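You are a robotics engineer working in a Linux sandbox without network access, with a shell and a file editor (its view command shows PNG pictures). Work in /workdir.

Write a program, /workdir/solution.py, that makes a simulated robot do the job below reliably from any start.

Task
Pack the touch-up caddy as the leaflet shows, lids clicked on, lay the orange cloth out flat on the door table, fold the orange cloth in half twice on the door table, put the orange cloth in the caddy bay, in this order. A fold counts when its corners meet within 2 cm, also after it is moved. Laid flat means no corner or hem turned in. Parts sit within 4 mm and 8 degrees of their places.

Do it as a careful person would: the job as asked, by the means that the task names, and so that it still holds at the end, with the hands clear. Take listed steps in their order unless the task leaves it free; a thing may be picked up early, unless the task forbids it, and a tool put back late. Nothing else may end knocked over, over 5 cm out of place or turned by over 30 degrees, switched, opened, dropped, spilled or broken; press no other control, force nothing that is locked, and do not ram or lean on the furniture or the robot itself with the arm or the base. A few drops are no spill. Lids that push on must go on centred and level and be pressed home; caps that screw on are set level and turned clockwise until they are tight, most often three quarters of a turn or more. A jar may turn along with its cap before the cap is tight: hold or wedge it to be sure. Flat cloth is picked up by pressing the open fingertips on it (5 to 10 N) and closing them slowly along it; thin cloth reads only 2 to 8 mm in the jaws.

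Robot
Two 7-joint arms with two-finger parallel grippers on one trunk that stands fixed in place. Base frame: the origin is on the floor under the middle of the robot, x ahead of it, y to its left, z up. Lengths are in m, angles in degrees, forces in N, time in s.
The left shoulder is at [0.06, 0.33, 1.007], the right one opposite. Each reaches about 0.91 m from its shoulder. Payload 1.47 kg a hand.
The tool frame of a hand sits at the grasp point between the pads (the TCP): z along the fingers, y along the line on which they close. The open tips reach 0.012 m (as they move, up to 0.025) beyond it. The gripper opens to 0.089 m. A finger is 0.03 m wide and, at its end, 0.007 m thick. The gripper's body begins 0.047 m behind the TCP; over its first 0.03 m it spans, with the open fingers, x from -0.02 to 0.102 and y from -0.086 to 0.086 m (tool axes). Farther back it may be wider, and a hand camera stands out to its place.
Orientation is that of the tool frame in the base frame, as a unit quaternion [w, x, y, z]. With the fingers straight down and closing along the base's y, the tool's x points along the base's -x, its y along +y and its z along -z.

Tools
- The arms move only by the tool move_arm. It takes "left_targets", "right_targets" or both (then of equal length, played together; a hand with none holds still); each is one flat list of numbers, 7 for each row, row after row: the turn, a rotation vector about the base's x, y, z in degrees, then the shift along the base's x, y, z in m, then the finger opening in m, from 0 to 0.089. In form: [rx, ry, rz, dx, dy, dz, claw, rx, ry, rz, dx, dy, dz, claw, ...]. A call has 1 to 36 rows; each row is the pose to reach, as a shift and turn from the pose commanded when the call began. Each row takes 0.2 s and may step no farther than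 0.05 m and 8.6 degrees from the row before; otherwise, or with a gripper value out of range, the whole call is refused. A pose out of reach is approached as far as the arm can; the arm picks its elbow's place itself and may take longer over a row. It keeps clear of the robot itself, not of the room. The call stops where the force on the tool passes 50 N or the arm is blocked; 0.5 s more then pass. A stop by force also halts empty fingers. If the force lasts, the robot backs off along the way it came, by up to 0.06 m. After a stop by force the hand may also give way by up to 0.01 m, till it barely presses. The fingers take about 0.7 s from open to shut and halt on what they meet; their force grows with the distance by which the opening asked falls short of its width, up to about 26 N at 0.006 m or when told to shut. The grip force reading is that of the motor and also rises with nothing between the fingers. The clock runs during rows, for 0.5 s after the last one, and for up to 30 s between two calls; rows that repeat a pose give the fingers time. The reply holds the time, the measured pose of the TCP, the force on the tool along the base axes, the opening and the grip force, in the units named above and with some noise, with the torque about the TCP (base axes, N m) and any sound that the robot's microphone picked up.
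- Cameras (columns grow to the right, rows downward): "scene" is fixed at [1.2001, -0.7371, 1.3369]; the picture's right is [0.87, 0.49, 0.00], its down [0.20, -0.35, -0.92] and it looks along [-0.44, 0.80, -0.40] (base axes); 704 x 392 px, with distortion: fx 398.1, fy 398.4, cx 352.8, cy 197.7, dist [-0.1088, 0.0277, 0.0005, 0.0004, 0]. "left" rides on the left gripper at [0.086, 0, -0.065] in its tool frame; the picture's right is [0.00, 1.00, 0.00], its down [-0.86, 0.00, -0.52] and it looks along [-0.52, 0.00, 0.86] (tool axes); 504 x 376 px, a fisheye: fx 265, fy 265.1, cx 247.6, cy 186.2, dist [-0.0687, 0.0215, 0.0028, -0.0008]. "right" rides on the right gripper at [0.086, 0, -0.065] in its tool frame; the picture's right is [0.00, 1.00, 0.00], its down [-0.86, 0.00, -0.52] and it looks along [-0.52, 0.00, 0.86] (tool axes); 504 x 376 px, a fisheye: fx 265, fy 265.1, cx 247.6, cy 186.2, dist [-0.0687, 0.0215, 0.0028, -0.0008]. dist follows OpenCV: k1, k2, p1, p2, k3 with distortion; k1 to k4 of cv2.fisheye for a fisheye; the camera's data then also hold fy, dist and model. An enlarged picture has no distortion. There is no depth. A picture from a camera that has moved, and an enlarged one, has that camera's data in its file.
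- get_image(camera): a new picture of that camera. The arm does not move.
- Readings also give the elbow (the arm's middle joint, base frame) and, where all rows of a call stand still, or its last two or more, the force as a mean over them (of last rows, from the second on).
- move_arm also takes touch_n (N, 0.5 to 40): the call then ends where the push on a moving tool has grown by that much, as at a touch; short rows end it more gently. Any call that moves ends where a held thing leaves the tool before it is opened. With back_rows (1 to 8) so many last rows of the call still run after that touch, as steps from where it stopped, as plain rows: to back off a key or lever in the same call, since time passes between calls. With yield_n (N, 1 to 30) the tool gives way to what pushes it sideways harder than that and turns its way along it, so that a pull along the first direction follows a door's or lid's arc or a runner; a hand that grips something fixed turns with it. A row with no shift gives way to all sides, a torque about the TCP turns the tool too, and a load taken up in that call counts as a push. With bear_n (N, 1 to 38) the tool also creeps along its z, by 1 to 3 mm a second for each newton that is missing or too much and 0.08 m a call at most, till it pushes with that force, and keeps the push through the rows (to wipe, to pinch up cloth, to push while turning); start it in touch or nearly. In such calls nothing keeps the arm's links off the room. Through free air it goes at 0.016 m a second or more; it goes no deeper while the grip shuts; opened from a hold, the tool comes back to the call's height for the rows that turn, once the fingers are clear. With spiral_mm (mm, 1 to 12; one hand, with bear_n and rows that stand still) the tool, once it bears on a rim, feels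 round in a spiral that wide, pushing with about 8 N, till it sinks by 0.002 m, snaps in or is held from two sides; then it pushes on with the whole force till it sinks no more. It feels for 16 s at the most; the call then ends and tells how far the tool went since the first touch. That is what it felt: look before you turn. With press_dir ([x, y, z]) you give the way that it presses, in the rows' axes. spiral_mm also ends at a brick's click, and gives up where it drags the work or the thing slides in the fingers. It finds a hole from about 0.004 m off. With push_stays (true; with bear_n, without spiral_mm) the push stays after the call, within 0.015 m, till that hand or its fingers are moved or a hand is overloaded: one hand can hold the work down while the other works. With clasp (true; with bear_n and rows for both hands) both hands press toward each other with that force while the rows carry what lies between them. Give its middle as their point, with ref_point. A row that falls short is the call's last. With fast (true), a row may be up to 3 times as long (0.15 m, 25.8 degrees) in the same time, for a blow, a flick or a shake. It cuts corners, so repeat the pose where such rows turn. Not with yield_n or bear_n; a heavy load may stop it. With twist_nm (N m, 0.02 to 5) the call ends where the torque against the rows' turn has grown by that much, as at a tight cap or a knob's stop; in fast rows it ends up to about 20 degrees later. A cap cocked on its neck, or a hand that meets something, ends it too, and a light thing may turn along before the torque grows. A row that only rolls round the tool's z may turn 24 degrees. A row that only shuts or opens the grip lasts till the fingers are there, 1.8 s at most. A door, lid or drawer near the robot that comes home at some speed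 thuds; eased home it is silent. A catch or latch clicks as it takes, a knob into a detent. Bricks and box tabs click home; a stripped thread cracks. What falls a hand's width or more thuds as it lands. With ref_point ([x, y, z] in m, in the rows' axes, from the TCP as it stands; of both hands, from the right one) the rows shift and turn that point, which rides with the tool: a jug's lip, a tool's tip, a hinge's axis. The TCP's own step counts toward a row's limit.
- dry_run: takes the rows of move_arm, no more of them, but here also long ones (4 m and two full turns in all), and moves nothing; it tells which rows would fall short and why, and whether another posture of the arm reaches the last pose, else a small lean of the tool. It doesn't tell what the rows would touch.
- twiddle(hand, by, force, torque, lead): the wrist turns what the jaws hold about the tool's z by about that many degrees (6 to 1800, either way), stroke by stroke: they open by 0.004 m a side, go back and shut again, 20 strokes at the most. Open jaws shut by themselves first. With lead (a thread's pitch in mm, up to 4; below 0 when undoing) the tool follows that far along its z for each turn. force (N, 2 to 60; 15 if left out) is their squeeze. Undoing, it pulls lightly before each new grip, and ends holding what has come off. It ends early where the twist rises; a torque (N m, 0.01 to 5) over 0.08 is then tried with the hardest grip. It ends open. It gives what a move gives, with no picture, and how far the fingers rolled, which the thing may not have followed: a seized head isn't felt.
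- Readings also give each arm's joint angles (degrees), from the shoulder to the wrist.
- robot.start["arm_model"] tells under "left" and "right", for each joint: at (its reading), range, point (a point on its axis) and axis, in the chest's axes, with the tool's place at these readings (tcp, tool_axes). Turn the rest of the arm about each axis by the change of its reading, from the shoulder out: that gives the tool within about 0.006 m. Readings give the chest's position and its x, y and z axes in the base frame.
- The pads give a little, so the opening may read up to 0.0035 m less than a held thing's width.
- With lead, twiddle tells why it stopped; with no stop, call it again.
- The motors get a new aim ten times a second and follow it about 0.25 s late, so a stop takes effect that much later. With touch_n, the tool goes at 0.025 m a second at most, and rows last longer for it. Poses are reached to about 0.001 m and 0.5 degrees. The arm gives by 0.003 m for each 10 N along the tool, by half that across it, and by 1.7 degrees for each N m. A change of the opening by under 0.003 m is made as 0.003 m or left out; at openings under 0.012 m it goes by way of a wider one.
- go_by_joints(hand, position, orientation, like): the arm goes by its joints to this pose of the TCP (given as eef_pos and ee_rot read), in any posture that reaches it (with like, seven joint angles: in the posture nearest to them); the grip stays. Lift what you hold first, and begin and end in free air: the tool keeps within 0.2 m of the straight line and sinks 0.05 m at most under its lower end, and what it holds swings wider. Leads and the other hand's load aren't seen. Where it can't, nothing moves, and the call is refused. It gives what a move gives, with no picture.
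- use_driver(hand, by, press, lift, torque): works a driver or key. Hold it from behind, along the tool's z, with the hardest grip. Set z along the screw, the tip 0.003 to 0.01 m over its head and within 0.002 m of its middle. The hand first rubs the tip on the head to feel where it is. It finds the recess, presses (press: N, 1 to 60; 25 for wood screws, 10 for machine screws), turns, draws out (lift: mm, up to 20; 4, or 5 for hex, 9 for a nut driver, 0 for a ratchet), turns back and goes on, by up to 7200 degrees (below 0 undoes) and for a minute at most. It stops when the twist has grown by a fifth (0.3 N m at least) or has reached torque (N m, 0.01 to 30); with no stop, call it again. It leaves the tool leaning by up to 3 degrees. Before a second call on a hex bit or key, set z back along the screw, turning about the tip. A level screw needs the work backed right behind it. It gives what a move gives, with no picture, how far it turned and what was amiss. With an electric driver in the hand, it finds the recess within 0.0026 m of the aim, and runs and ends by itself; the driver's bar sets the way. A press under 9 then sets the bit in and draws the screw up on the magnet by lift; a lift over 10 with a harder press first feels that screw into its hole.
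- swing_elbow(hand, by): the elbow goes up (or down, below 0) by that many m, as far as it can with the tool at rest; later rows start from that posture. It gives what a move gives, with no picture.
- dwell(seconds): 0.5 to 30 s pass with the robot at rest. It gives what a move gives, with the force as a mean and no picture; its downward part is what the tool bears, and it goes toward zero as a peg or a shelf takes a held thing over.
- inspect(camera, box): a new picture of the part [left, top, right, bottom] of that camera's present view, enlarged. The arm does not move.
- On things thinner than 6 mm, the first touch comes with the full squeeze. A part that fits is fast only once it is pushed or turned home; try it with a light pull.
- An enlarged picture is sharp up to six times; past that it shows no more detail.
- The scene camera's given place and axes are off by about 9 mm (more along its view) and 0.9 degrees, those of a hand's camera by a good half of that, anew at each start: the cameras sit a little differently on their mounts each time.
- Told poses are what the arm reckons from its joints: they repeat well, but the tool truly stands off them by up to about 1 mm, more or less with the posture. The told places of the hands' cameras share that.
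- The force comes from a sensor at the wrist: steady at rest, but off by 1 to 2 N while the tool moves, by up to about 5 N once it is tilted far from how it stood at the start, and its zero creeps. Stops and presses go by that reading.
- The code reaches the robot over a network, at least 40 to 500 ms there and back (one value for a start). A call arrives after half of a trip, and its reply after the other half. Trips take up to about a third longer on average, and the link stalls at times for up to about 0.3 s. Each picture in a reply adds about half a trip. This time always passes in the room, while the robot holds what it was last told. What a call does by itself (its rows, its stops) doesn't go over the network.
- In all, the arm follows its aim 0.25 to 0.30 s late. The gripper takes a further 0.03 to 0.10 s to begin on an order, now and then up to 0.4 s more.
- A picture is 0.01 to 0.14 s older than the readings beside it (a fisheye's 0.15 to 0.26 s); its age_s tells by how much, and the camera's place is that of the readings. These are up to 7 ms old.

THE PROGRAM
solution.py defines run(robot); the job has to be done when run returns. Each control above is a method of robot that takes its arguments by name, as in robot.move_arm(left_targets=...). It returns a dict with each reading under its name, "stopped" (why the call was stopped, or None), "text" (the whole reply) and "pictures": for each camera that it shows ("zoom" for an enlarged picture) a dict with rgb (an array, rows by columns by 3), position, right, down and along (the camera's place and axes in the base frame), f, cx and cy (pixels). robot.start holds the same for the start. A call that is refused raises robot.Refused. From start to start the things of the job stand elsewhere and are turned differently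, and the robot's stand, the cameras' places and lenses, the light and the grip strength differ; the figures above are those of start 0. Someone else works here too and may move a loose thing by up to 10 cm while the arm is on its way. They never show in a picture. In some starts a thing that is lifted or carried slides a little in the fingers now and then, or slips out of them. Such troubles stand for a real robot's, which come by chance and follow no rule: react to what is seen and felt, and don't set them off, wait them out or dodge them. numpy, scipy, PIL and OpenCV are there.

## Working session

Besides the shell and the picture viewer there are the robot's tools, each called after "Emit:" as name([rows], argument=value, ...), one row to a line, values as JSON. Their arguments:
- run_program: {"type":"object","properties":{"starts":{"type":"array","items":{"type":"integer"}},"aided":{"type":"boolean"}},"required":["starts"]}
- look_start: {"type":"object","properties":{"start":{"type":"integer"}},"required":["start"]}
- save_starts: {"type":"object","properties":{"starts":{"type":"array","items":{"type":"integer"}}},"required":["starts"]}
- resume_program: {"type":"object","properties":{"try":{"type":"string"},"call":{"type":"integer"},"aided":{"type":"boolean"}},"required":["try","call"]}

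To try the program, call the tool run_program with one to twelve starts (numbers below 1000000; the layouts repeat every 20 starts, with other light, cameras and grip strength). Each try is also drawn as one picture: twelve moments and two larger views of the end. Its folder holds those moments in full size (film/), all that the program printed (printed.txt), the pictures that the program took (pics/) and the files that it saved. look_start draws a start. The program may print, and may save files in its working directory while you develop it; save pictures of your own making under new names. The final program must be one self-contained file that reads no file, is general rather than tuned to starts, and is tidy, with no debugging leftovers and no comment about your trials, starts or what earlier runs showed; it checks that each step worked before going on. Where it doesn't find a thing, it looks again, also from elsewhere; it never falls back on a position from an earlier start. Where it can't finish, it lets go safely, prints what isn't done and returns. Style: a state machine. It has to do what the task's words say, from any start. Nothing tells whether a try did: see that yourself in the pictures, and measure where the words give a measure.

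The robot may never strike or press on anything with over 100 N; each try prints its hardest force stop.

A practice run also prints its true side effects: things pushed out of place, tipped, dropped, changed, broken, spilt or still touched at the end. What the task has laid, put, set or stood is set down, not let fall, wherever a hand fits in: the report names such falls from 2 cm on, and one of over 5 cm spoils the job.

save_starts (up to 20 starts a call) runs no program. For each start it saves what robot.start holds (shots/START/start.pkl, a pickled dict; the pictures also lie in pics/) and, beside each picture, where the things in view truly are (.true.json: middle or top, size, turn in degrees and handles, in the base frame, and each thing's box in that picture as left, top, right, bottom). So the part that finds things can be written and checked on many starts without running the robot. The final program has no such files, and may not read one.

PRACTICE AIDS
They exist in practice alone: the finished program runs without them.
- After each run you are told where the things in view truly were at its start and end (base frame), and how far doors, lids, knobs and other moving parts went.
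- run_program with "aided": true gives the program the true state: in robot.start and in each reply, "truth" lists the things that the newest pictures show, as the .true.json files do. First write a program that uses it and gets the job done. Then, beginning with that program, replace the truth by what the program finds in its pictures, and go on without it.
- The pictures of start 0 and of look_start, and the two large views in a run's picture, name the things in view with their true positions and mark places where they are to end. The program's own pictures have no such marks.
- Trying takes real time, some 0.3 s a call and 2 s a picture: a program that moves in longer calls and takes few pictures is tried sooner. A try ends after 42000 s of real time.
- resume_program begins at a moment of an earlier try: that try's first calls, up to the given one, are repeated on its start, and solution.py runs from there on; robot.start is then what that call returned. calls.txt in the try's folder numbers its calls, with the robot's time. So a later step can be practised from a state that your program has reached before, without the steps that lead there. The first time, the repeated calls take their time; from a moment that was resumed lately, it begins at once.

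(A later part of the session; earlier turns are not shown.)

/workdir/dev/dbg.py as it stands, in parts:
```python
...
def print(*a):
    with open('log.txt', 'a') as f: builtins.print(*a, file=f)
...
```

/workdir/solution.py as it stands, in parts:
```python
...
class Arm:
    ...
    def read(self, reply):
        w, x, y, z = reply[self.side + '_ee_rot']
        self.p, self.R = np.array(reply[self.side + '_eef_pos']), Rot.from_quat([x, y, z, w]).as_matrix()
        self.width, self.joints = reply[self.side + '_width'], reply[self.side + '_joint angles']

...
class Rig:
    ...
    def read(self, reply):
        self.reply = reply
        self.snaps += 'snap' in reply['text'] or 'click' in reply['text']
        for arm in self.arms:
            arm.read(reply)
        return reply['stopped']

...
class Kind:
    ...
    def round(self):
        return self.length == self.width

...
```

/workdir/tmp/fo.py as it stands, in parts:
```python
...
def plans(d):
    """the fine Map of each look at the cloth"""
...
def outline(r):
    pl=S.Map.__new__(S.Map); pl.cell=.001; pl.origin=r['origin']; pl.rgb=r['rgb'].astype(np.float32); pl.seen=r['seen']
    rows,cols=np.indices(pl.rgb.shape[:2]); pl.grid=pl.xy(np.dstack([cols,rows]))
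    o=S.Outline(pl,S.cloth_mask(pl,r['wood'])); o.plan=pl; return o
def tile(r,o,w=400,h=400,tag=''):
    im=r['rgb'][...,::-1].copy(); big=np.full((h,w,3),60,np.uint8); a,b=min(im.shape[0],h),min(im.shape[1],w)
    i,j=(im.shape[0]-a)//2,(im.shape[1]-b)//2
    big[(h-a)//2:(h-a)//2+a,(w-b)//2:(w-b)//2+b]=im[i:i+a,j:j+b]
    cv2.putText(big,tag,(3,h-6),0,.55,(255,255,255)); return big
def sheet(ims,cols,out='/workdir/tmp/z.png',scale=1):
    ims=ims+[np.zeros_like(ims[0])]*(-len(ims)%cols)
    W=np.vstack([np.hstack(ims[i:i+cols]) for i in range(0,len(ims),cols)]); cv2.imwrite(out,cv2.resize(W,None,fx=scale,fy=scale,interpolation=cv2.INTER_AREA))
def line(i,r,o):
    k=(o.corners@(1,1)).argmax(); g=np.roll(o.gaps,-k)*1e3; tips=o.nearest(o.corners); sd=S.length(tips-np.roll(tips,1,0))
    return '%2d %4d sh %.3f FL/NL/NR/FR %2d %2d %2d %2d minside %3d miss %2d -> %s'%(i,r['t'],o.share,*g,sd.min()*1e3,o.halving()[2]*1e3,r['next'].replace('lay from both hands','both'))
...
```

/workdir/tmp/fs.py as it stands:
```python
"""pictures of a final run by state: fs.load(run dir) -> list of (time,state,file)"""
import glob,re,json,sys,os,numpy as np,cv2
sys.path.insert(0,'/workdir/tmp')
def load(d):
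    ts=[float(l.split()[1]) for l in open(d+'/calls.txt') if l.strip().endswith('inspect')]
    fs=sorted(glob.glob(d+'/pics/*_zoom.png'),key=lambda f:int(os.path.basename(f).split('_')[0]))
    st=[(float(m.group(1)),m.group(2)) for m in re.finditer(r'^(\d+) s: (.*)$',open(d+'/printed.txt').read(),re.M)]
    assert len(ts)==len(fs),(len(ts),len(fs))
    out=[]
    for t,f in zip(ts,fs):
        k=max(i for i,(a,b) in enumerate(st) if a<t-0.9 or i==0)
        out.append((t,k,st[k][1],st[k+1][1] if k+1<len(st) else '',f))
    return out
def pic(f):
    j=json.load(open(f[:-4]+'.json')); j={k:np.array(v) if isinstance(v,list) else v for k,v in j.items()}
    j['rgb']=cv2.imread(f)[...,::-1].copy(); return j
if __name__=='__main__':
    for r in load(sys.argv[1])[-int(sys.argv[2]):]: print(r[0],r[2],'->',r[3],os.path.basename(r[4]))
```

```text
truly, at the start (base frame, m): white touch-up jar middle [0.47, 0.748, 0.906], turned 90.0 degrees; white wax stick middle [0.59, 0.68, 0.892], turned 90.0 degrees; sage touch-up jar middle [0.47, 0.612, 0.906], turned 90.0 degrees; sage wax stick middle [0.632, 0.823, 0.887], turned 90.0 degrees; walnut touch-up jar middle [0.47, 0.68, 0.906], turned 90.0 degrees; walnut wax stick middle [0.59, 0.612, 0.892], turned 90.0 degrees; stain marker middle [0.5, 0.646, 0.921], turned 90.0 degrees; jar lid middle [0.53, 0.612, 0.891], turned 90.0 degrees; jar lid middle [0.53, 0.68, 0.891], turned 90.0 degrees; jar lid middle [0.53, 0.748, 0.891], turned 90.0 degrees; orange cloth middle [0.73, 0.419, 0.897], its own corners [[0.741, 0.366, 0.881], [0.813, 0.434, 0.883], [0.73, 0.514, 0.881], [0.665, 0.291, 0.881]], 32% lying open; door table top [0.7, 0.5, 0.88], turned 90.0 degrees; caddy bay top [0.53, 0.68, 0.885], turned 90.0 degrees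; leaflet middle [0.547, 0.077, 1.013], turned 93.0 degrees; touch-up caddy middle [0.57, 0.68, 0.892], turned 90.0 degrees; teal t-shirt middle [0.556, -0.252, 0.918], its own corners (two of the hem, then the upper outer ends) [[0.637, -0.264, 0.882], [0.548, -0.279, 0.881], [0.537, -0.152, 0.881], [0.61, -0.328, 0.882]], the middle of its top edge [0.468, -0.192, 0.882], 16% lying open
truly, at the end (base frame, m): white touch-up jar middle [0.655, 0.611, 0.906], turned 88.0 degrees; white wax stick middle [0.7, 0.611, 0.905], turned 90.0 degrees; sage touch-up jar middle [0.655, 0.681, 0.906], turned 93.0 degrees; sage wax stick middle [0.701, 0.681, 0.905], turned 90.0 degrees; walnut touch-up jar middle [0.656, 0.751, 0.906], turned 106.0 degrees; walnut wax stick middle [0.7, 0.751, 0.905], turned 90.0 degrees; stain marker middle [0.655, 0.715, 0.921], turned 105.0 degrees; jar lid middle [0.655, 0.611, 0.927], turned 165.0 degrees; jar lid middle [0.655, 0.681, 0.928], turned -180.0 degrees; jar lid middle [0.656, 0.751, 0.927], turned 45.0 degrees; orange cloth middle [0.535, 0.687, 0.888], its own corners [[0.608, 0.612, 0.887], [0.609, 0.61, 0.888], [0.612, 0.615, 0.888], [0.606, 0.615, 0.886]], 27% lying open; door table top [0.7, 0.5, 0.88], turned 90.0 degrees; caddy bay top [0.531, 0.68, 0.885], turned 90.0 degrees; leaflet middle [0.551, 0.078, 1.013], turned 93.0 degrees; teal t-shirt middle [0.556, -0.252, 0.918], its own corners (two of the hem, then the upper outer ends) [[0.637, -0.264, 0.882], [0.548, -0.279, 0.881], [0.537, -0.152, 0.881], [0.61, -0.328, 0.882]], the middle of its top edge [0.468, -0.192, 0.882], 16% lying open
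0 s: get ready
12 s: find caddy
27 s: survey parts
30 s: check rack
34 s: choose part
34 s: take part
41 s: seat part
62 s: check rack
64 s: choose part
64 s: take part
73 s: seat part
82 s: check rack
85 s: choose part
85 s: take part
94 s: seat part
112 s: check rack
116 s: choose part
116 s: take part
125 s: seat part
136 s: check rack
138 s: choose part
138 s: take part
146 s: seat part
166 s: check rack
168 s: choose part
168 s: take part
179 s: seat part
189 s: check rack
191 s: choose part
191 s: take part
200 s: seat part
214 s: press lid
219 s: check rack
221 s: choose part
221 s: take part
230 s: seat part
238 s: press lid
250 s: check rack
252 s: choose part
252 s: take part
261 s: seat part
281 s: press lid
287 s: check rack
289 s: choose part
289 s: take part
297 s: seat part
306 s: check rack
309 s: choose part
309 s: note place
313 s: find heap
339 s: find heap
343 s: park
343 s: check
346 s: slide
366 s: check
367 s: look at cloth
372 s: lay anew
395 s: look at cloth
399 s: lay from both hands
420 s: look at cloth
424 s: lay from both hands
447 s: look at cloth
451 s: brush corners
466 s: look at cloth
467 s: fold first
499 s: check first fold
502 s: fold second
532 s: check second fold
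537 s: find bay
541 s: take folded
555 s: stow
570 s: check bay
574 s: bring back
574 s: check
578 s: slide
590 s: check
591 s: withdraw
All done.

start 2017: the program ran to its end; ended at 1991 s after 773 calls; force stops 0; side effects: none; picture: runs/044_start2017/film.png
truly, at the start (base frame, m): white touch-up jar middle [0.47, 0.748, 0.906], turned 90.0 degrees; white wax stick middle [0.59, 0.68, 0.892], turned 90.0 degrees; sage touch-up jar middle [0.47, 0.612, 0.906], turned 90.0 degrees; sage wax stick middle [0.638, 0.819, 0.887], turned 172.0 degrees; walnut touch-up jar middle [0.47, 0.68, 0.906], turned 90.0 degrees; walnut wax stick middle [0.59, 0.612, 0.892], turned 90.0 degrees; stain marker middle [0.5, 0.646, 0.921], turned 90.0 degrees; jar lid middle [0.53, 0.612, 0.891], turned 90.0 degrees; jar lid middle [0.53, 0.68, 0.891], turned 90.0 degrees; jar lid middle [0.53, 0.748, 0.891], turned 90.0 degrees; orange cloth middle [0.726, 0.369, 0.9], its own corners [[0.737, 0.349, 0.881], [0.799, 0.414, 0.886], [0.731, 0.457, 0.881], [0.667, 0.252, 0.881]], 29% lying open; door table top [0.7, 0.5, 0.88], turned 90.0 degrees; caddy bay top [0.531, 0.68, 0.885], turned 90.0 degrees; leaflet middle [0.47, 0.07, 1.013], turned 90.0 degrees; touch-up caddy middle [0.57, 0.68, 0.892], turned 90.0 degrees; teal t-shirt middle [0.556, -0.252, 0.918], its own corners (two of the hem, then the upper outer ends) [[0.637, -0.264, 0.882], [0.548, -0.279, 0.881], [0.537, -0.152, 0.881], [0.61, -0.328, 0.882]], the middle of its top edge [0.468, -0.192, 0.882], 16% lying open
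truly, at the end (base frame, m): white touch-up jar middle [0.654, 0.611, 0.906], turned 105.0 degrees; white wax stick middle [0.7, 0.609, 0.905], turned 90.0 degrees; sage touch-up jar middle [0.655, 0.68, 0.906], turned 91.0 degrees; sage wax stick middle [0.7, 0.68, 0.905], turned 90.0 degrees; walnut touch-up jar middle [0.655, 0.751, 0.906], turned 105.0 degrees; walnut wax stick middle [0.701, 0.751, 0.905], turned 90.0 degrees; stain marker middle [0.656, 0.714, 0.921], turned 106.0 degrees; jar lid middle [0.654, 0.611, 0.927], turned 166.0 degrees; jar lid middle [0.655, 0.68, 0.927], turned -178.0 degrees; jar lid middle [0.655, 0.751, 0.927], turned 46.0 degrees; orange cloth middle [0.534, 0.684, 0.888], its own corners [[0.608, 0.608, 0.89], [0.605, 0.61, 0.886], [0.601, 0.609, 0.886], [0.608, 0.607, 0.888]], 27% lying open; door table top [0.7, 0.5, 0.88], turned 90.0 degrees; caddy bay top [0.531, 0.68, 0.885], turned 90.0 degrees; leaflet middle [0.475, 0.069, 1.013], turned 90.0 degrees; teal t-shirt middle [0.556, -0.252, 0.918], its own corners (two of the hem, then the upper outer ends) [[0.637, -0.264, 0.882], [0.548, -0.279, 0.881], [0.537, -0.152, 0.881], [0.61, -0.328, 0.882]], the middle of its top edge [0.468, -0.192, 0.882], 16% lying open
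2 s: look at cloth
465 s: lay anew
489 s: look at cloth
494 s: lay from both hands
519 s: look at cloth
522 s: lay from both hands
548 s: look at cloth
551 s: brush corners
567 s: look at cloth
570 s: lay from both hands
596 s: look at cloth
600 s: fold first
630 s: check first fold
634 s: fold second
667 s: check second fold
673 s: look at cloth
675 s: lay anew
700 s: look at cloth
702 s: lay from both hands
729 s: look at cloth
733 s: lay from both hands
760 s: look at cloth
762 s: lay from both hands
789 s: look at cloth
792 s: fold first
819 s: check first fold
822 s: look at cloth
824 s: lay anew
850 s: look at cloth
852 s: lay anew
877 s: look at cloth
880 s: lay from both hands
906 s: look at cloth
908 s: lay from both hands
933 s: look at cloth
937 s: lay from both hands
965 s: look at cloth
969 s: lay from both hands
996 s: look at cloth
1002 s: lay from both hands
1031 s: look at cloth
1035 s: lay from both hands
1062 s: look at cloth
1066 s: lay from both hands
1093 s: look at cloth
1099 s: lay from both hands
1128 s: look at cloth
1134 s: lay from both hands
1160 s: look at cloth
1166 s: lay from both hands
1193 s: look at cloth
1198 s: lay from both hands
1227 s: look at cloth
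1233 s: lay from both hands
1261 s: look at cloth
1266 s: lay anew
1279 s: look at cloth
1282 s: lay from both hands
1307 s: look at cloth
1312 s: lay anew
1336 s: look at cloth
1339 s: lay from both hands
1363 s: look at cloth
1365 s: lay from both hands
1390 s: look at cloth
1393 s: lay from both hands
1419 s: look at cloth
1421 s: lay from both hands
1446 s: look at cloth
1449 s: lay anew
1474 s: look at cloth
1477 s: lay from both hands
1503 s: look at cloth
1507 s: lay anew
1533 s: look at cloth
1536 s: lay from both hands
1552 s: look at cloth
1556 s: lay anew
1581 s: look at cloth
1584 s: lay from both hands
1609 s: look at cloth
1612 s: lay from both hands
1627 s: look at cloth
1630 s: lay from both hands
1658 s: look at cloth
1662 s: lay from both hands
1689 s: look at cloth
1694 s: lay from both hands
1720 s: look at cloth
1729 s: lay from both hands
1758 s: look at cloth
1766 s: lay from both hands
1793 s: look at cloth
1796 s: lay from both hands
1824 s: look at cloth
1828 s: lay from both hands
1854 s: look at cloth
1859 s: fold first
1885 s: check first fold
1888 s: fold second
1921 s: check second fold
1929 s: find bay
1934 s: take folded
1949 s: stow
1964 s: check bay
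1969 s: bring back
1969 s: check
1975 s: slide
1988 s: check
1989 s: withdraw
All done.

start 2018: the program ran to its end; ended at 602 s after 295 calls; force stops 0; side effects: none; picture: runs/044_start2018/film.png
truly, at the start (base frame, m): white touch-up jar middle [0.47, 0.748, 0.906], turned 90.0 degrees; white wax stick middle [0.59, 0.68, 0.892], turned 90.0 degrees; sage touch-up jar middle [0.47, 0.612, 0.906], turned 90.0 degrees; sage wax stick middle [0.59, 0.748, 0.892], turned 90.0 degrees; walnut touch-up jar middle [0.47, 0.68, 0.906], turned 90.0 degrees; walnut wax stick middle [0.59, 0.612, 0.892], turned 90.0 degrees; stain marker middle [0.5, 0.646, 0.921], turned 90.0 degrees; jar lid middle [0.53, 0.612, 0.891], turned 90.0 degrees; jar lid middle [0.53, 0.68, 0.891], turned 90.0 degrees; jar lid middle [0.53, 0.748, 0.891], turned 90.0 degrees; orange cloth middle [0.625, 0.361, 0.899], its own corners [[0.645, 0.331, 0.881], [0.704, 0.403, 0.881], [0.65, 0.435, 0.913], [0.544, 0.243, 0.884]], 28% lying open; door table top [0.7, 0.5, 0.88], turned 90.0 degrees; caddy bay top [0.531, 0.68, 0.885], turned 90.0 degrees; leaflet middle [0.502, 0.077, 1.013], turned 88.0 degrees
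truly, at the end (base frame, m): white touch-up jar middle [0.654, 0.61, 0.906], turned 91.0 degrees; white wax stick middle [0.7, 0.609, 0.905], turned 90.0 degrees; sage touch-up jar middle [0.655, 0.68, 0.906], turned 105.0 degrees; sage wax stick middle [0.7, 0.681, 0.905], turned 90.0 degrees; walnut touch-up jar middle [0.656, 0.749, 0.906], turned 105.0 degrees; walnut wax stick middle [0.7, 0.751, 0.905], turned 90.0 degrees; stain marker middle [0.655, 0.715, 0.921], turned 90.0 degrees; jar lid middle [0.654, 0.61, 0.927], turned 165.0 degrees; jar lid middle [0.655, 0.68, 0.927], turned 60.0 degrees; jar lid middle [0.656, 0.749, 0.927], turned 45.0 degrees; orange cloth middle [0.535, 0.686, 0.888], its own corners [[0.607, 0.61, 0.892], [0.606, 0.612, 0.888], [0.614, 0.619, 0.889], [0.61, 0.613, 0.892]], 27% lying open; door table top [0.7, 0.5, 0.88], turned 90.0 degrees; caddy bay top [0.531, 0.68, 0.885], turned 90.0 degrees; leaflet middle [0.506, 0.075, 1.013], turned 87.0 degrees; teal t-shirt middle [0.556, -0.252, 0.918], its own corners (two of the hem, then the upper outer ends) [[0.637, -0.264, 0.882], [0.548, -0.279, 0.881], [0.537, -0.152, 0.881], [0.61, -0.328, 0.882]], the middle of its top edge [0.468, -0.192, 0.882], 16% lying open
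0 s: get ready
11 s: find caddy
26 s: survey parts
29 s: check rack
34 s: choose part
34 s: take part
42 s: seat part
54 s: check rack
56 s: choose part
56 s: take part
65 s: seat part
73 s: check rack
76 s: choose part
76 s: take part
86 s: seat part
97 s: check rack
101 s: choose part
101 s: take part
111 s: seat part
123 s: check rack
125 s: choose part
125 s: take part
135 s: seat part
145 s: check rack
147 s: choose part
147 s: take part
157 s: seat part
169 s: check rack
171 s: choose part
171 s: take part
180 s: seat part
196 s: press lid
202 s: check rack
204 s: choose part
204 s: take part
214 s: seat part
223 s: press lid
229 s: check rack
230 s: choose part
230 s: take part
239 s: seat part
248 s: press lid
253 s: check rack
255 s: choose part
255 s: take part
263 s: seat part
273 s: check rack
275 s: choose part
275 s: note place
280 s: find heap
308 s: find heap
312 s: park
312 s: check
315 s: slide
334 s: check
336 s: look at cloth
342 s: lay anew
366 s: look at cloth
371 s: lay anew
392 s: look at cloth
395 s: lay from both hands
419 s: look at cloth
422 s: lay from both hands
446 s: look at cloth
450 s: lay from both hands
475 s: look at cloth
479 s: fold first
506 s: check first fold
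509 s: fold second
539 s: check second fold
545 s: find bay
549 s: take folded
563 s: stow
578 s: check bay
582 s: bring back
582 s: check
587 s: slide
599 s: check
601 s: withdraw
All done.

start 2019: the program ran to its end; ended at 586 s after 322 calls; force stops 0; side effects: none; picture: runs/044_start2019/film.png
truly, at the start (base frame, m): white touch-up jar middle [0.47, 0.748, 0.906], turned 90.0 degrees; white wax stick middle [0.59, 0.68, 0.892], turned 90.0 degrees; sage touch-up jar middle [0.47, 0.612, 0.906], turned 90.0 degrees; sage wax stick middle [0.59, 0.748, 0.892], turned 90.0 degrees; walnut touch-up jar middle [0.47, 0.68, 0.906], turned 90.0 degrees; walnut wax stick middle [0.59, 0.612, 0.892], turned 90.0 degrees; stain marker middle [0.5, 0.646, 0.921], turned 90.0 degrees; jar lid middle [0.53, 0.612, 0.891], turned 90.0 degrees; jar lid middle [0.53, 0.68, 0.891], turned 90.0 degrees; jar lid middle [0.53, 0.748, 0.891], turned 90.0 degrees; orange cloth middle [0.726, 0.359, 0.901], its own corners [[0.748, 0.331, 0.881], [0.808, 0.395, 0.882], [0.738, 0.419, 0.932], [0.64, 0.24, 0.884]], 29% lying open; door table top [0.7, 0.5, 0.88], turned 90.0 degrees; caddy bay top [0.531, 0.68, 0.885], turned 90.0 degrees; leaflet middle [0.517, 0.083, 1.013], turned 86.0 degrees
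truly, at the end (base frame, m): white touch-up jar middle [0.654, 0.609, 0.906], turned 91.0 degrees; white wax stick middle [0.7, 0.609, 0.905], turned 90.0 degrees; sage touch-up jar middle [0.654, 0.679, 0.906], turned 91.0 degrees; sage wax stick middle [0.7, 0.681, 0.905], turned 90.0 degrees; walnut touch-up jar middle [0.656, 0.749, 0.906], turned 104.0 degrees; walnut wax stick middle [0.7, 0.75, 0.905], turned 89.0 degrees; stain marker middle [0.655, 0.716, 0.921], turned 90.0 degrees; jar lid middle [0.654, 0.609, 0.927], turned 165.0 degrees; jar lid middle [0.654, 0.679, 0.927], turned 60.0 degrees; jar lid middle [0.656, 0.749, 0.927], turned 45.0 degrees; orange cloth middle [0.533, 0.683, 0.888], its own corners [[0.605, 0.609, 0.894], [0.605, 0.608, 0.886], [0.604, 0.605, 0.886], [0.606, 0.605, 0.887]], 27% lying open; door table top [0.7, 0.5, 0.88], turned 90.0 degrees; caddy bay top [0.531, 0.68, 0.885], turned 90.0 degrees; leaflet middle [0.518, 0.083, 1.013], turned 86.0 degrees; teal t-shirt middle [0.556, -0.252, 0.918], its own corners (two of the hem, then the upper outer ends) [[0.637, -0.264, 0.882], [0.548, -0.279, 0.881], [0.537, -0.152, 0.881], [0.61, -0.328, 0.882]], the middle of its top edge [0.468, -0.192, 0.882], 16% lying open
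0 s: get ready
10 s: find caddy
23 s: survey parts
26 s: check rack
30 s: choose part
30 s: take part
36 s: seat part
44 s: check rack
47 s: choose part
47 s: take part
55 s: seat part
63 s: check rack
67 s: choose part
67 s: take part
75 s: seat part
96 s: check rack
100 s: choose part
100 s: take part
108 s: seat part
118 s: check rack
119 s: choose part
119 s: take part
128 s: seat part
138 s: check rack
140 s: choose part
140 s: take part
149 s: seat part
159 s: check rack
160 s: choose part
160 s: take part
168 s: seat part
171 s: put down
176 s: survey parts
182 s: examine
189 s: check rack
194 s: choose part
194 s: take part
202 s: seat part
210 s: press lid
215 s: check rack
217 s: choose part
217 s: take part
225 s: seat part
234 s: press lid
240 s: check rack
242 s: choose part
242 s: take part
249 s: seat part
257 s: press lid
262 s: check rack
264 s: choose part
264 s: take part
271 s: seat part
280 s: check rack
282 s: choose part
282 s: note place
286 s: find heap
312 s: find heap
316 s: park
316 s: check
318 s: slide
336 s: check
338 s: look at cloth
343 s: lay anew
363 s: look at cloth
367 s: lay from both hands
388 s: look at cloth
391 s: lay from both hands
413 s: look at cloth
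418 s: lay from both hands
441 s: look at cloth
444 s: lay from both hands
467 s: look at cloth
470 s: fold first
497 s: check first fold
500 s: fold second
526 s: check second fold
534 s: find bay
538 s: take folded
551 s: stow
565 s: check bay
569 s: bring back
569 s: check
572 s: slide
583 s: check
585 s: withdraw
All done.
```

```bash
cd /workdir && cmp solution.py tmp/final_044.py && echo same; ls runs/044_start2000; cat tmp/fo.py; cat tmp/ff.py
python - <<'E'
import numpy as np, itertools
C={2000:[[0.604, 0.612, 0.888], [0.607, 0.609, 0.889], [0.606, 0.612, 0.891], [0.608, 0.614, 0.886]],
2002:[[0.613, 0.567, 0.886], [0.61, 0.562, 0.886], [0.612, 0.56, 0.887], [0.606, 0.562, 0.893]],
2003:[[0.606, 0.613, 0.887], [0.611, 0.613, 0.887], [0.61, 0.615, 0.891], [0.606, 0.615, 0.886]],
2005:[[0.607, 0.612, 0.894], [0.605, 0.615, 0.886], [0.606, 0.61, 0.89], [0.609, 0.607, 0.892]],
2007:[[0.613, 0.613, 0.892], [0.608, 0.611, 0.894], [0.618, 0.619, 0.886], [0.612, 0.614, 0.886]],
2008:[[0.615, 0.617, 0.886], [0.609, 0.609, 0.886], [0.61, 0.61, 0.887], [0.603, 0.611, 0.888]],
2010:[[0.606, 0.607, 0.886], [0.603, 0.609, 0.898], [0.604, 0.602, 0.89], [0.596, 0.602, 0.891]],
2011:[[0.608, 0.511, 0.889], [0.605, 0.51, 0.89], [0.609, 0.518, 0.886], [0.606, 0.511, 0.886]],
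2014:[[0.608, 0.612, 0.887], [0.609, 0.61, 0.888], [0.612, 0.615, 0.888], [0.606, 0.615, 0.886]],
2017:[[0.608, 0.608, 0.89], [0.605, 0.61, 0.886], [0.601, 0.609, 0.886], [0.608, 0.607, 0.888]],
2018:[[0.607, 0.61, 0.892], [0.606, 0.612, 0.888], [0.614, 0.619, 0.889], [0.61, 0.613, 0.892]],
2019:[[0.605, 0.609, 0.894], [0.605, 0.608, 0.886], [0.604, 0.605, 0.886], [0.606, 0.605, 0.887]]}
for k,c in C.items():
    c=np.array(c);print(k,round(1000*max(np.linalg.norm(a-b) for a,b in itertools.combinations(c,2)),1))
E
```

```text
same
calls.txt
film
film.png
pics
printed.txt
solution.py
"""outlines of a final run: fo.outlines(run dir) -> list of dict(t,state,next,outline)"""
import sys,os,numpy as np,cv2,pickle,importlib.util
sys.path.insert(0,'/workdir/tmp')
import fs
def mod(path):
    sp=importlib.util.spec_from_file_location('sol',path); m=importlib.util.module_from_spec(sp); sys.modules['sol']=m; sp.loader.exec_module(m); return m
S=mod('/workdir/solution.py')
def plans(d):
    """the fine Map of each look at the cloth"""
    c='/workdir/tmp/cache_%s.pkl'%os.path.basename(d)
    if os.path.exists(c): return pickle.load(open(c,'rb'))
    L=fs.load(d); out=[]; wood,mount=WOOD(d,L)
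    import re
    st=[(float(m.group(1)),m.group(2)) for m in re.finditer(r'^(\d+) s: (.*)$',open(d+'/printed.txt').read(),re.M)]
    for i,(t,k,s,n,f) in enumerate(L[:-1]):
        p=fs.pic(f)
        if s not in('look at cloth','check first fold','check second fold','check bay','find heap'): continue
        if abs(p['position'][2]-1.36)>.01 or L[i+1][0]-t>1.2: continue
        q=fs.pic(L[i+1][4])
        if np.abs(q['position']-p['position']).max()>.002 or q['f']<p['f']*1.02 or p['f']>300: continue
        y=p['position'][1]; z={'check second fold':.884,'check bay':.889}.get(s,.88)
        plan=S.Map(S.View(p,mount),(0.65,y),0.34,z,0.003)
        mask=S.cloth_mask(plan,wood)
        if mask.sum()<10: continue
        low,high=plan.grid[mask>0].min(0),plan.grid[mask>0].max(0); middle,half=(low+high)/2,(high-low)/2+.025
        plan=S.Map(S.View(q,mount),middle,half,z)
        out.append(dict(t=t,state=s,next=n,rgb=plan.rgb.astype(np.uint8),seen=plan.seen,origin=plan.origin,wood=wood,file=L[i+1][4],z=z,mount=mount))
    pickle.dump(out,open(c,'wb')); return out
def WOOD(d,L):
    ps=[fs.pic(f) for t,k,s,n,f in L[:5]]; y=0.6
    rack=S.spot_rack(S.View(ps[0],np.zeros(6)),(0.62,y),(0.22,0.35))
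    rack,mount,ag=S.fit_rims(ps,np.zeros(6),S.RACK_RIMS,rack,S.RACK_TOP,(0.008,0.005,0.003,0.0015,0.001),True)
    assert ag>.7,ag
    return S.wood_tint(S.View(ps[0],mount),rack),mount
def outline(r):
    pl=S.Map.__new__(S.Map); pl.cell=.001; pl.origin=r['origin']; pl.rgb=r['rgb'].astype(np.float32); pl.seen=r['seen']
    rows,cols=np.indices(pl.rgb.shape[:2]); pl.grid=pl.xy(np.dstack([cols,rows]))
    o=S.Outline(pl,S.cloth_mask(pl,r['wood'])); o.plan=pl; return o
def tile(r,o,w=400,h=400,tag=''):
    im=r['rgb'][...,::-1].copy(); big=np.full((h,w,3),60,np.uint8); a,b=min(im.shape[0],h),min(im.shape[1],w)
    i,j=(im.shape[0]-a)//2,(im.shape[1]-b)//2
    big[(h-a)//2:(h-a)//2+a,(w-b)//2:(w-b)//2+b]=im[i:i+a,j:j+b]
    cv2.putText(big,tag,(3,h-6),0,.55,(255,255,255)); return big
def sheet(ims,cols,out='/workdir/tmp/z.png',scale=1):
    ims=ims+[np.zeros_like(ims[0])]*(-len(ims)%cols)
    W=np.vstack([np.hstack(ims[i:i+cols]) for i in range(0,len(ims),cols)]); cv2.imwrite(out,cv2.resize(W,None,fx=scale,fy=scale,interpolation=cv2.INTER_AREA))
def line(i,r,o):
    k=(o.corners@(1,1)).argmax(); g=np.roll(o.gaps,-k)*1e3; tips=o.nearest(o.corners); sd=S.length(tips-np.roll(tips,1,0))
    return '%2d %4d sh %.3f FL/NL/NR/FR %2d %2d %2d %2d minside %3d miss %2d -> %s'%(i,r['t'],o.share,*g,sd.min()*1e3,o.halving()[2]*1e3,r['next'].replace('lay from both hands','both'))
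if __name__=='__main__':
    d='/workdir/runs/'+sys.argv[1]; R=plans(d); a,b=(int(sys.argv[2]),int(sys.argv[3])) if len(sys.argv)>2 else (0,len(R)); ims=[]
    for i,r in enumerate(R):
        if a<=i<b:
            o=outline(r)
            try: print(line(i,r,o))
            except Exception as e: print(i,r['t'],o.share,r['next'])
            ims.append(tile(r,o,tag='%d %s'%(i,r['next'][:12])))
    sheet(ims,6 if len(ims)>12 else 4,scale=.75 if len(ims)>12 else 1)
import sys,glob; sys.path.insert(0,'/workdir/tmp')
from fo import *
ims=[]
for d in sorted(glob.glob('/workdir/runs/'+sys.argv[1])):
    R=plans(d)
    for i,r in enumerate(R):
        if r['state']==sys.argv[2] or r['next']==sys.argv[2]=='fold first':
            o=outline(r); k=(o.corners@(1,1)).argmax()
            print(d[-4:],line(i,r,o),np.roll(o.sides*1e3,-k).round())
            w,h=int(sys.argv[3]),int(sys.argv[4]); s=float(sys.argv[5])
            ims.append(cv2.resize(tile(r,o,w,h,'%s/%d %s'%(d[-4:],i,r['next'][:4])),None,fx=s,fy=s,interpolation=cv2.INTER_CUBIC))
sheet(ims,int(sys.argv[6]))
2000 5.9
2002 11.1
2003 6.4
2005 10.8
2007 15.1
2008 13.6
2010 12.5
2011 9.8
2014 6.3
2017 8.1
2018 11.8
2019 9.0
```

```bash
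cd /workdir && for d in runs/044_start*; do echo "== $d  putdown=$(grep -c 'put down' $d/printed.txt) examine=$(grep -c examine $d/printed.txt) fold1=$(grep -c 'fold first' $d/printed.txt) fold2=$(grep -c 'fold second' $d/printed.txt) lays=$(grep -c ': lay ' $d/printed.txt) press=$(grep -c 'press lid' $d/printed.txt)"; grep -v '^[0-9]* s: ' $d/printed.txt; done; head -c 1500 runs/044_start2000/calls.txt
```

```text
== runs/044_start2000  putdown=1 examine=1 fold1=1 fold2=1 lays=8 press=3
All done.
== runs/044_start2002  putdown=0 examine=1 fold1=1 fold2=1 lays=3 press=3
All done.
== runs/044_start2003  putdown=1 examine=1 fold1=1 fold2=1 lays=15 press=3
All done.
== runs/044_start2005  putdown=0 examine=1 fold1=1 fold2=1 lays=4 press=3
All done.
== runs/044_start2007  putdown=0 examine=0 fold1=1 fold2=1 lays=11 press=3
All done.
== runs/044_start2008  putdown=0 examine=0 fold1=1 fold2=1 lays=6 press=3
All done.
== runs/044_start2010  putdown=0 examine=1 fold1=5 fold2=1 lays=54 press=3
All done.
== runs/044_start2011  putdown=1 examine=1 fold1=1 fold2=1 lays=6 press=3
All done.
== runs/044_start2014  putdown=0 examine=0 fold1=1 fold2=1 lays=3 press=3
All done.
== runs/044_start2017  putdown=0 examine=0 fold1=3 fold2=2 lays=44 press=3
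All done.
== runs/044_start2018  putdown=0 examine=0 fold1=1 fold2=1 lays=5 press=3
All done.
== runs/044_start2019  putdown=1 examine=1 fold1=1 fold2=1 lays=5 press=3
All done.
1 3.3 s move_arm
2 8.6 s go_by_joints
3 12.5 s go_by_joints
4 13.8 s move_arm
5 14.2 s inspect
6 17.4 s move_arm
7 17.8 s inspect
8 21.2 s move_arm
9 21.5 s inspect
10 26.0 s move_arm
11 26.3 s inspect
12 28.8 s move_arm
13 29.2 s inspect
14 32.3 s move_arm
15 32.6 s inspect
16 37.1 s move_arm
17 37.4 s inspect
18 39.5 s move_arm
19 39.8 s inspect
20 42.3 s move_arm
21 44.0 s move_arm
22 45.3 s move_arm
23 47.2 s move_arm
24 49.1 s move_arm
25 50.4 s move_arm
26 52.1 s move_arm
27 53.3 s move_arm
28 55.0 s move_arm
29 56.0 s move_arm
30 57.8 s move_arm
31 58.8 s move_arm
32 60.6 s move_arm
33 61.7 s move_arm
34 63.4 s move_arm
35 64.5 s move_arm
36 66.3 s move_arm
37 67.3 s move_arm
38 68.8 s move_arm
39 71.3 s move_arm
40 74.1 s move_arm
41 74.4 s inspect
42 75.0 s inspect
43 79.0 s move_arm
44 79.3 s inspect
45 81.5 s move_arm
46 83.2 s move_arm
47 84.4 s move_arm
48 87.2 s move_arm
49 89.1 s move_arm
50 90.4 s move_arm
51 91.9 s move_arm
52 93.7 s move_arm
53 97.0 s move_arm
54 97.3 s inspect
55 97.8 s inspect
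56 100.1 s move_arm
57 100.5 s inspect
58 104.6 s move_arm
59 106.3 s move_arm
60 107.5 s move_arm
61 110.5 s move_arm
62 112.5 s move_arm
63 113.8 s move_arm
64 115.3 s move_arm
65 117.0 s move_arm
66 120.6 s move_arm
67 121.0 s inspect
68 121.5 s inspect
69 124.4 s move_arm
70 124.7 s inspect
71 127.2 s move_arm
72 129.3 s move_arm
73 131.3 s move_arm
74 135.2 s move_arm
75 137.1 s move_arm
76 138.6 s move_arm
77 140.1 s move_arm
78 141.1 s move_arm
79 142.8 s move
```

```bash
cd /workdir/tmp && cat > flat44.py <<'E'
import glob
from fo import *
ims=[]
for d in sorted(glob.glob('/workdir/runs/044_*')):
    R=plans(d); i=[k for k,r in enumerate(R) if r['next']=='fold first'][-1]; r=R[i]; o=outline(r)
    print(d[-4:],line(i,r,o),flush=True); ims.append(tile(r,o,tag=d[-4:]))
sheet(ims,4,out='/workdir/tmp/flat44.png')
E
time timeout 240 python flat44.py
```

```text
2000  9  635 sh 1.024 FL/NL/NR/FR  4  4  3  4 minside 307 miss  1 -> fold first
2002  5  471 sh 1.014 FL/NL/NR/FR  4  6  0  1 minside 306 miss  6 -> fold first
2003 16  770 sh 1.005 FL/NL/NR/FR  2  6  5  7 minside 300 miss  3 -> fold first
2005  6  420 sh 1.010 FL/NL/NR/FR  8  3  5  7 minside 301 miss  2 -> fold first
2007 13  652 sh 1.008 FL/NL/NR/FR 11  8  7  3 minside 296 miss  4 -> fold first
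2008  8  494 sh 1.012 FL/NL/NR/FR  5  5  4  6 minside 303 miss  3 -> fold first
2010 68 1858 sh 1.018 FL/NL/NR/FR  4  8  1  1 minside 305 miss  7 -> fold first
2011  9  526 sh 1.019 FL/NL/NR/FR  5  4  6  4 minside 300 miss  5 -> fold first
2014  6  467 sh 1.025 FL/NL/NR/FR  5  1  7  6 minside 305 miss  2 -> fold first
2017 52 1859 sh 1.006 FL/NL/NR/FR  3  8  2  4 minside 301 miss  4 -> fold first
2018  7  478 sh 1.015 FL/NL/NR/FR  5  6  3  3 minside 303 miss  5 -> fold first
2019  7  470 sh 1.019 FL/NL/NR/FR  6  5  5  4 minside 304 miss  3 -> fold first
real	0m41.677s
user	0m42.921s
sys	0m1.776s
```

View /workdir/tmp/flat44.png

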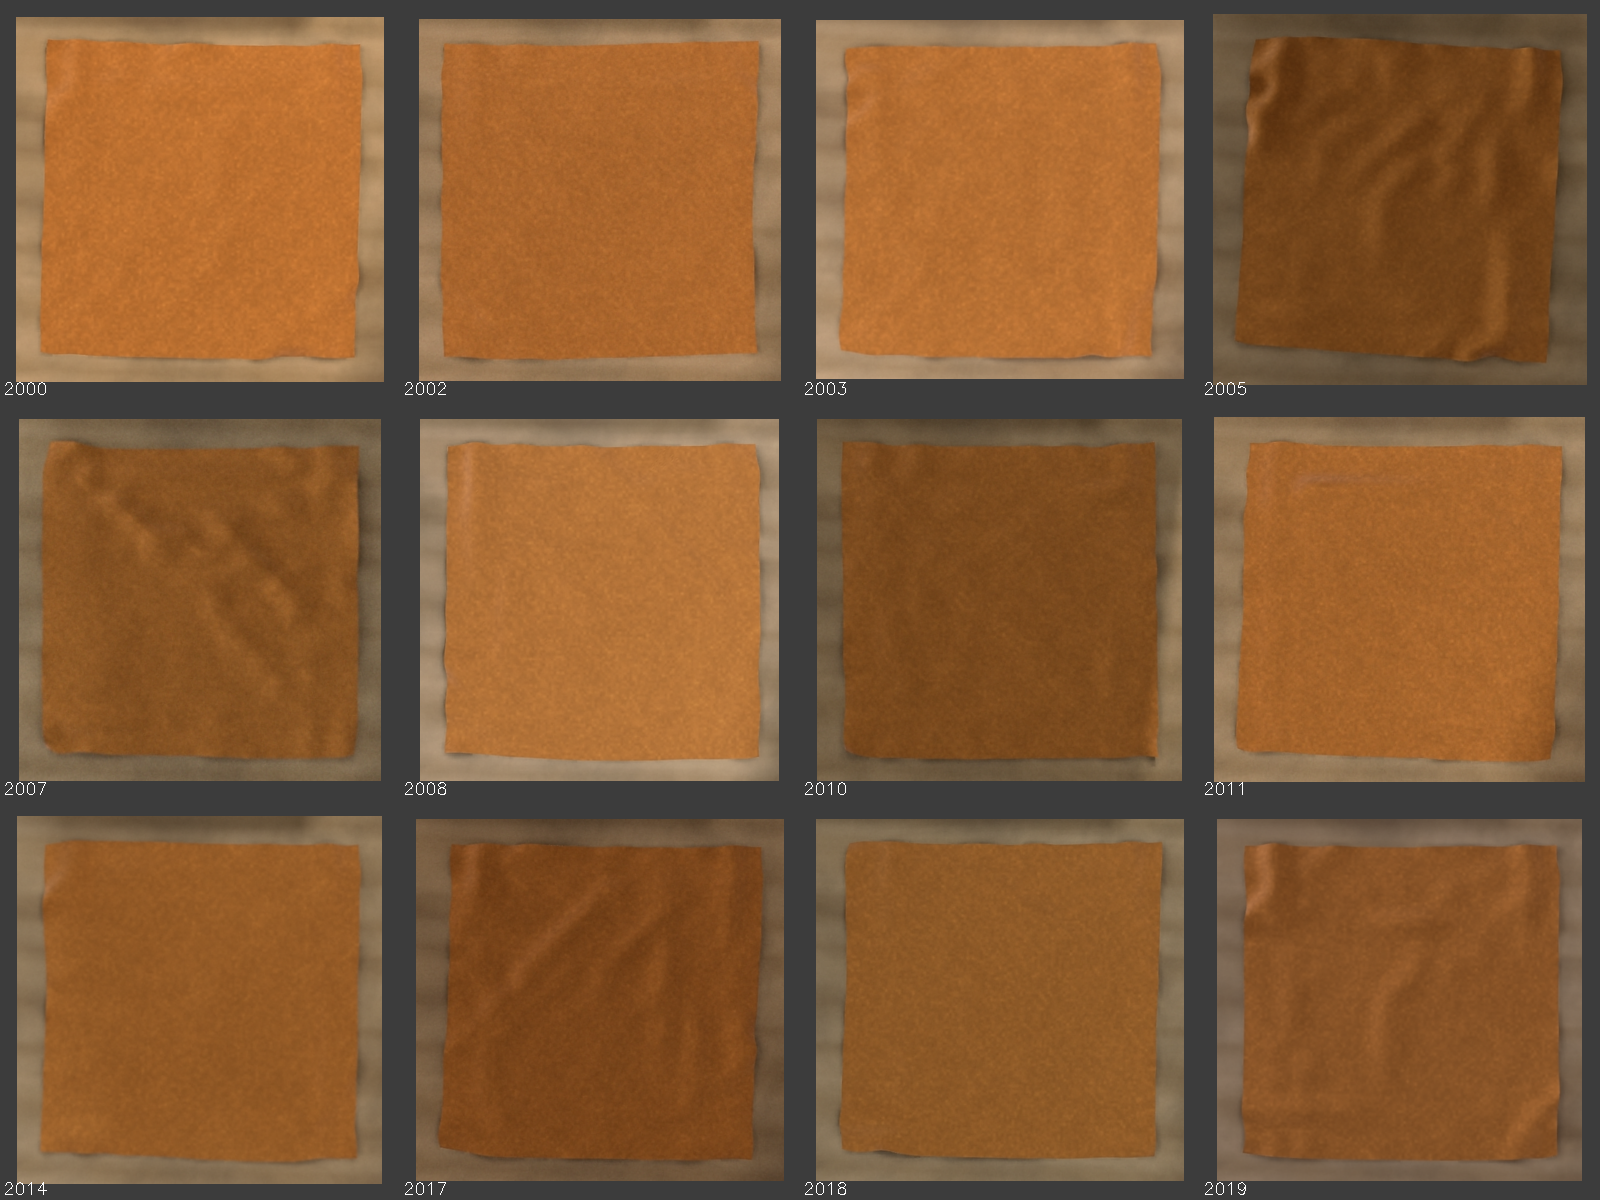

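```bash
cd /workdir && grep -n "open(\|pickle\|imwrite\|truth\|\.save\|import \|print(" solution.py; echo ---; grep -n -i "start [0-9]\|run [0-9]\|trial\|debug\|TODO\|earlier run" solution.py; echo ---; grep -n "def press_lid" -A48 solution.py; echo ---; grep -n "def put_down" -A12 solution.py;  grep -n "put down" -B6 solution.py | head -90
```

```text
7:from collections import Counter
8:from dataclasses import dataclass
9:from itertools import islice, permutations, product
11:import cv2
12:import numpy as np
13:from scipy.ndimage import gaussian_filter1d, maximum_filter1d
14:from scipy.optimize import least_squares
15:from scipy.spatial.transform import Rotation as Rot
1503:            print('A lid is pressed down, but was not heard to snap.')
2064:        print(f'{job.rig.reply["time_s"]:.0f} s:', state.__name__.replace('_', ' '))
2068:            print('Cannot go on:', repr(trouble))
2071:    print('Not done: ' + '; '.join(undone) if undone else 'All done.')
---
---
1486:    def press_lid(self):
1487-        """Presses on the lid's middle with the fingertips, harder and harder, until it snaps home. A lid that stays high is taken off again."""
1488-        rig, arm, goal, top = self.rig, self.arm, self.goal(self.seat), LID.home + LID.height
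1489-        yaw = angles(arm.R)[0]
1490-        tilt = arm.least_tilt(goal[:2] + HALF_FINGER * along(yaw), top - 0.04, yaw)
1491-        p, R = tip_pose(goal[:2] + min(0.004 * tilt, HALF_FINGER) * along(yaw), top, yaw, tilt, 0.008)
1492-        for force in (24, 38, None):
1493-            rig.go(arm, (p + 0.014 * UP, R, 0.008), (p + 0.007 * UP, R), still=1)
1494-            if force:
1495-                rig.go(arm, (None, None), still=force // 3, bear_n=force, press_dir=[0, 0, -1])
1496-            else:
1497-                rig.go(arm, (p - 0.036 * UP, None), step=0.003, still=1)
1498-            proud = arm.p[2] - p[2]
1499-            rig.go(arm, (arm.p + 0.055 * UP, None), step=0.015)
1500-            if rig.snaps > self.snaps:
1501-                return self.check_rack
1502-        if proud < 0.006:
1503-            print('A lid is pressed down, but was not heard to snap.')
1504-            return self.check_rack
1505-        return self.move_part(Part(LID, self.seat.colour, goal, LID.home + 0.002), UP)
1506-
1507-
1508-class Standing:
1509-    """The states that slide the leaflet's stand out of the way and back."""
1510-
1511-    PARKED = 0.925
1512-
1513-    def __init__(self, job):
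1514-        self.job, self.rig, self.eye = job, job.rig, job.eye
1515-        self.pose = self.home = self.goal = self.then = None
1516-        self.slides = 0
1517-
1518-    def find(self):
1519-        """Looks for the stand where it should be, then from other places."""
1520-        expected = self.pose if self.pose is not None else np.array([0.5, self.job.rack[1] - 0.58])
1521-        models = [(BOARD[[3, 0, 1, 2]], 0.62, 0.58), (PLATE, 0.52, 0.84)]
1522-        for aside, (corners, camera_x, x) in product((0, 0.15, -0.15), models[::1 if expected[0] < 0.72 else -1]):
1523-            y = expected[1] + aside
1524-            self.rig.go(self.rig.left, (*self.eye.pose([camera_x, y + 0.04, 1.38], 0, 25), WIDE), still=1)
1525-            view = self.eye.look((0.65, y), (0.35, 0.42), TABLE + 0.1)
1526-            pose = spot_stand(view, self.job.wood, corners, (x, y), (0.2, 0.2))
1527-            if pose is not None:
1528-                self.pose = pose
1529-                return
1530-        raise Trouble('the leaflet was not found')
1531-
1532-    def note_place(self):
1533-        self.find()
1534-        self.home = self.pose
---
1475:    def put_down(self):
1476-        """Sets a part that would not go in down, so that it can be taken afresh. A lid that fails twice is upside down and is turned over."""
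1477-        part, held = self.way.part, self.holds()
1478-        self.set_down(self.way.tilt)
1479-        if held and part.kind is LID:
1480-            twice = any(length(part.pose[:2] - xy) < 0.01 for xy in self.refused)
1481-            if twice:
1482-                return self.move_part(Part(LID, part.colour, at(self.let_go_at, 0), ground(self.job.rack, self.let_go_at)), -UP)
1483-            self.refused.append(self.let_go_at)
1484-        return self.survey_parts
1485-
1486-    def press_lid(self):
1487-        """Presses on the lid's middle with the fingertips, harder and harder, until it snaps home. A lid that stays high is taken off again."""
```

```bash
cd /workdir/tmp && grep -n "self.put_down" -B22 ../solution.py | sed -n 1,70p; cat > last44.py <<'E'
import re
from fo import *
r=[r for r in plans('/workdir/runs/044_start2007') if r['next']=='fold first'][-1]
im=r['rgb'][...,::-1]; g=lambda a: cv2.resize(np.clip(a*1.5,0,255).astype(np.uint8),(400,300),interpolation=cv2.INTER_CUBIC)
ims=[g(im[:75,:100]),g(im[:75,-100:]),g(im[-75:,:100]),g(im[-75:,-100:])]
for s in (2000,2003,2011,2019):
    d='/workdir/runs/044_start%d'%s; L=fs.load(d)
    t0=float(re.search(r'^(\d+) s: put down',open(d+'/printed.txt').read(),re.M).group(1))
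    before=[x for x in L if x[0]<=t0+.6][-2:]; after=[x for x in L if x[0]>t0+.6]
    for x in before+[after[1],after[3]]:
        a=cv2.resize(np.ascontiguousarray(fs.pic(x[4])['rgb'][...,::-1]).astype(np.uint8),(400,300)); cv2.putText(a,'%d %.0f %s'%(s,x[0],x[2]),(3,292),0,.55,(255,255,255)); ims.append(a)
sheet(ims,4,out='/workdir/tmp/last44.png')
E
timeout 120 python last44.py
```

```text
1437-            if self.rig.go(arm, *leg, step=0.025) or abs(arm.width - width) > 0.002:
1438-                return False
1439-        return True
1440-
1441-    def set_down(self, tilt):
1442-        """Lowers the held part on to open ground, with the hand as near that tilt as there is room for, and lets go."""
1443-        rig, arm, relief = self.rig, self.arm, Relief(self.job.rack, self.obstacles())
1444-        tilts = np.linspace(tilt, angles(arm.R)[1], 2 + int(abs(tilt - angles(arm.R)[1]) / 6)) if self.is_loaded() else ()
1445-        end = next(filter(None, (plan_set_down(arm, relief, self.job.rack, self.load, self.opening, tilt) for tilt in tilts)), None)
1446-        if end:
1447-            self.carry(relief, end, (arm.p[:2] + end[0][:2]) / 2, 0.012 if self.holds() else 0.026)
1448-        if self.is_loaded():
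1449-            rig.go(arm, (arm.p + (TABLE - 0.012 - (arm.p + self.load @ arm.R.T)[:, 2].min()) * UP, None), step=0.004, touch_n=3)
1450-        self.let_go_at = (arm.p + arm.R @ self.load.mean(0))[:2]
1451-        self.release()
1452-
1453-    def seat_part(self):
1454-        """Lowers the part into its seat; where it lands on the rim, it is lifted and tried a little aside."""
1455-        rig, arm, rack, kind, goal = self.rig, self.arm, self.job.rack, self.seat.kind, self.goal(self.seat)
1456-        end = self.holding(goal, kind.mouth + 0.002, self.way.leave_yaw)
1457-        gate = end[0][:2] + placed(rack, (-0.065, self.seat.spot[1])) - goal[:2]
1458-        if not self.carry(Relief(rack, self.obstacles()), end, gate, 0.016 if kind in (JAR, MARKER) else 0.008):   # a tall part may hang lower after a slip
1459:            return self.put_down
1460-        bottom = kind.mouth - 0.004 if kind is STICK else kind.home
1461-        rig.go(arm, end, step=0.005, touch_n=3)
1462-        for count, peck in enumerate(self.PECKS):
1463-            aim = goal[:2] + turned(peck, goal[2])
1464-            aside = at(aim - self.foot()[:2], 0)
1465-            if count:
1466-                rig.go(arm, (arm.p + 0.003 * UP, None))
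1467-            rig.go(arm, (arm.p + aside, None), (arm.p + aside + (bottom - self.foot()[2]) * UP, None), step=0.004, touch_n=3)
1468-            if not self.holds():
1469-                break
1470-            if self.foot()[2] < kind.entered:
1471-                self.release()
1472-                return self.press_lid if kind is LID else self.check_rack
1473:        return self.put_down
```

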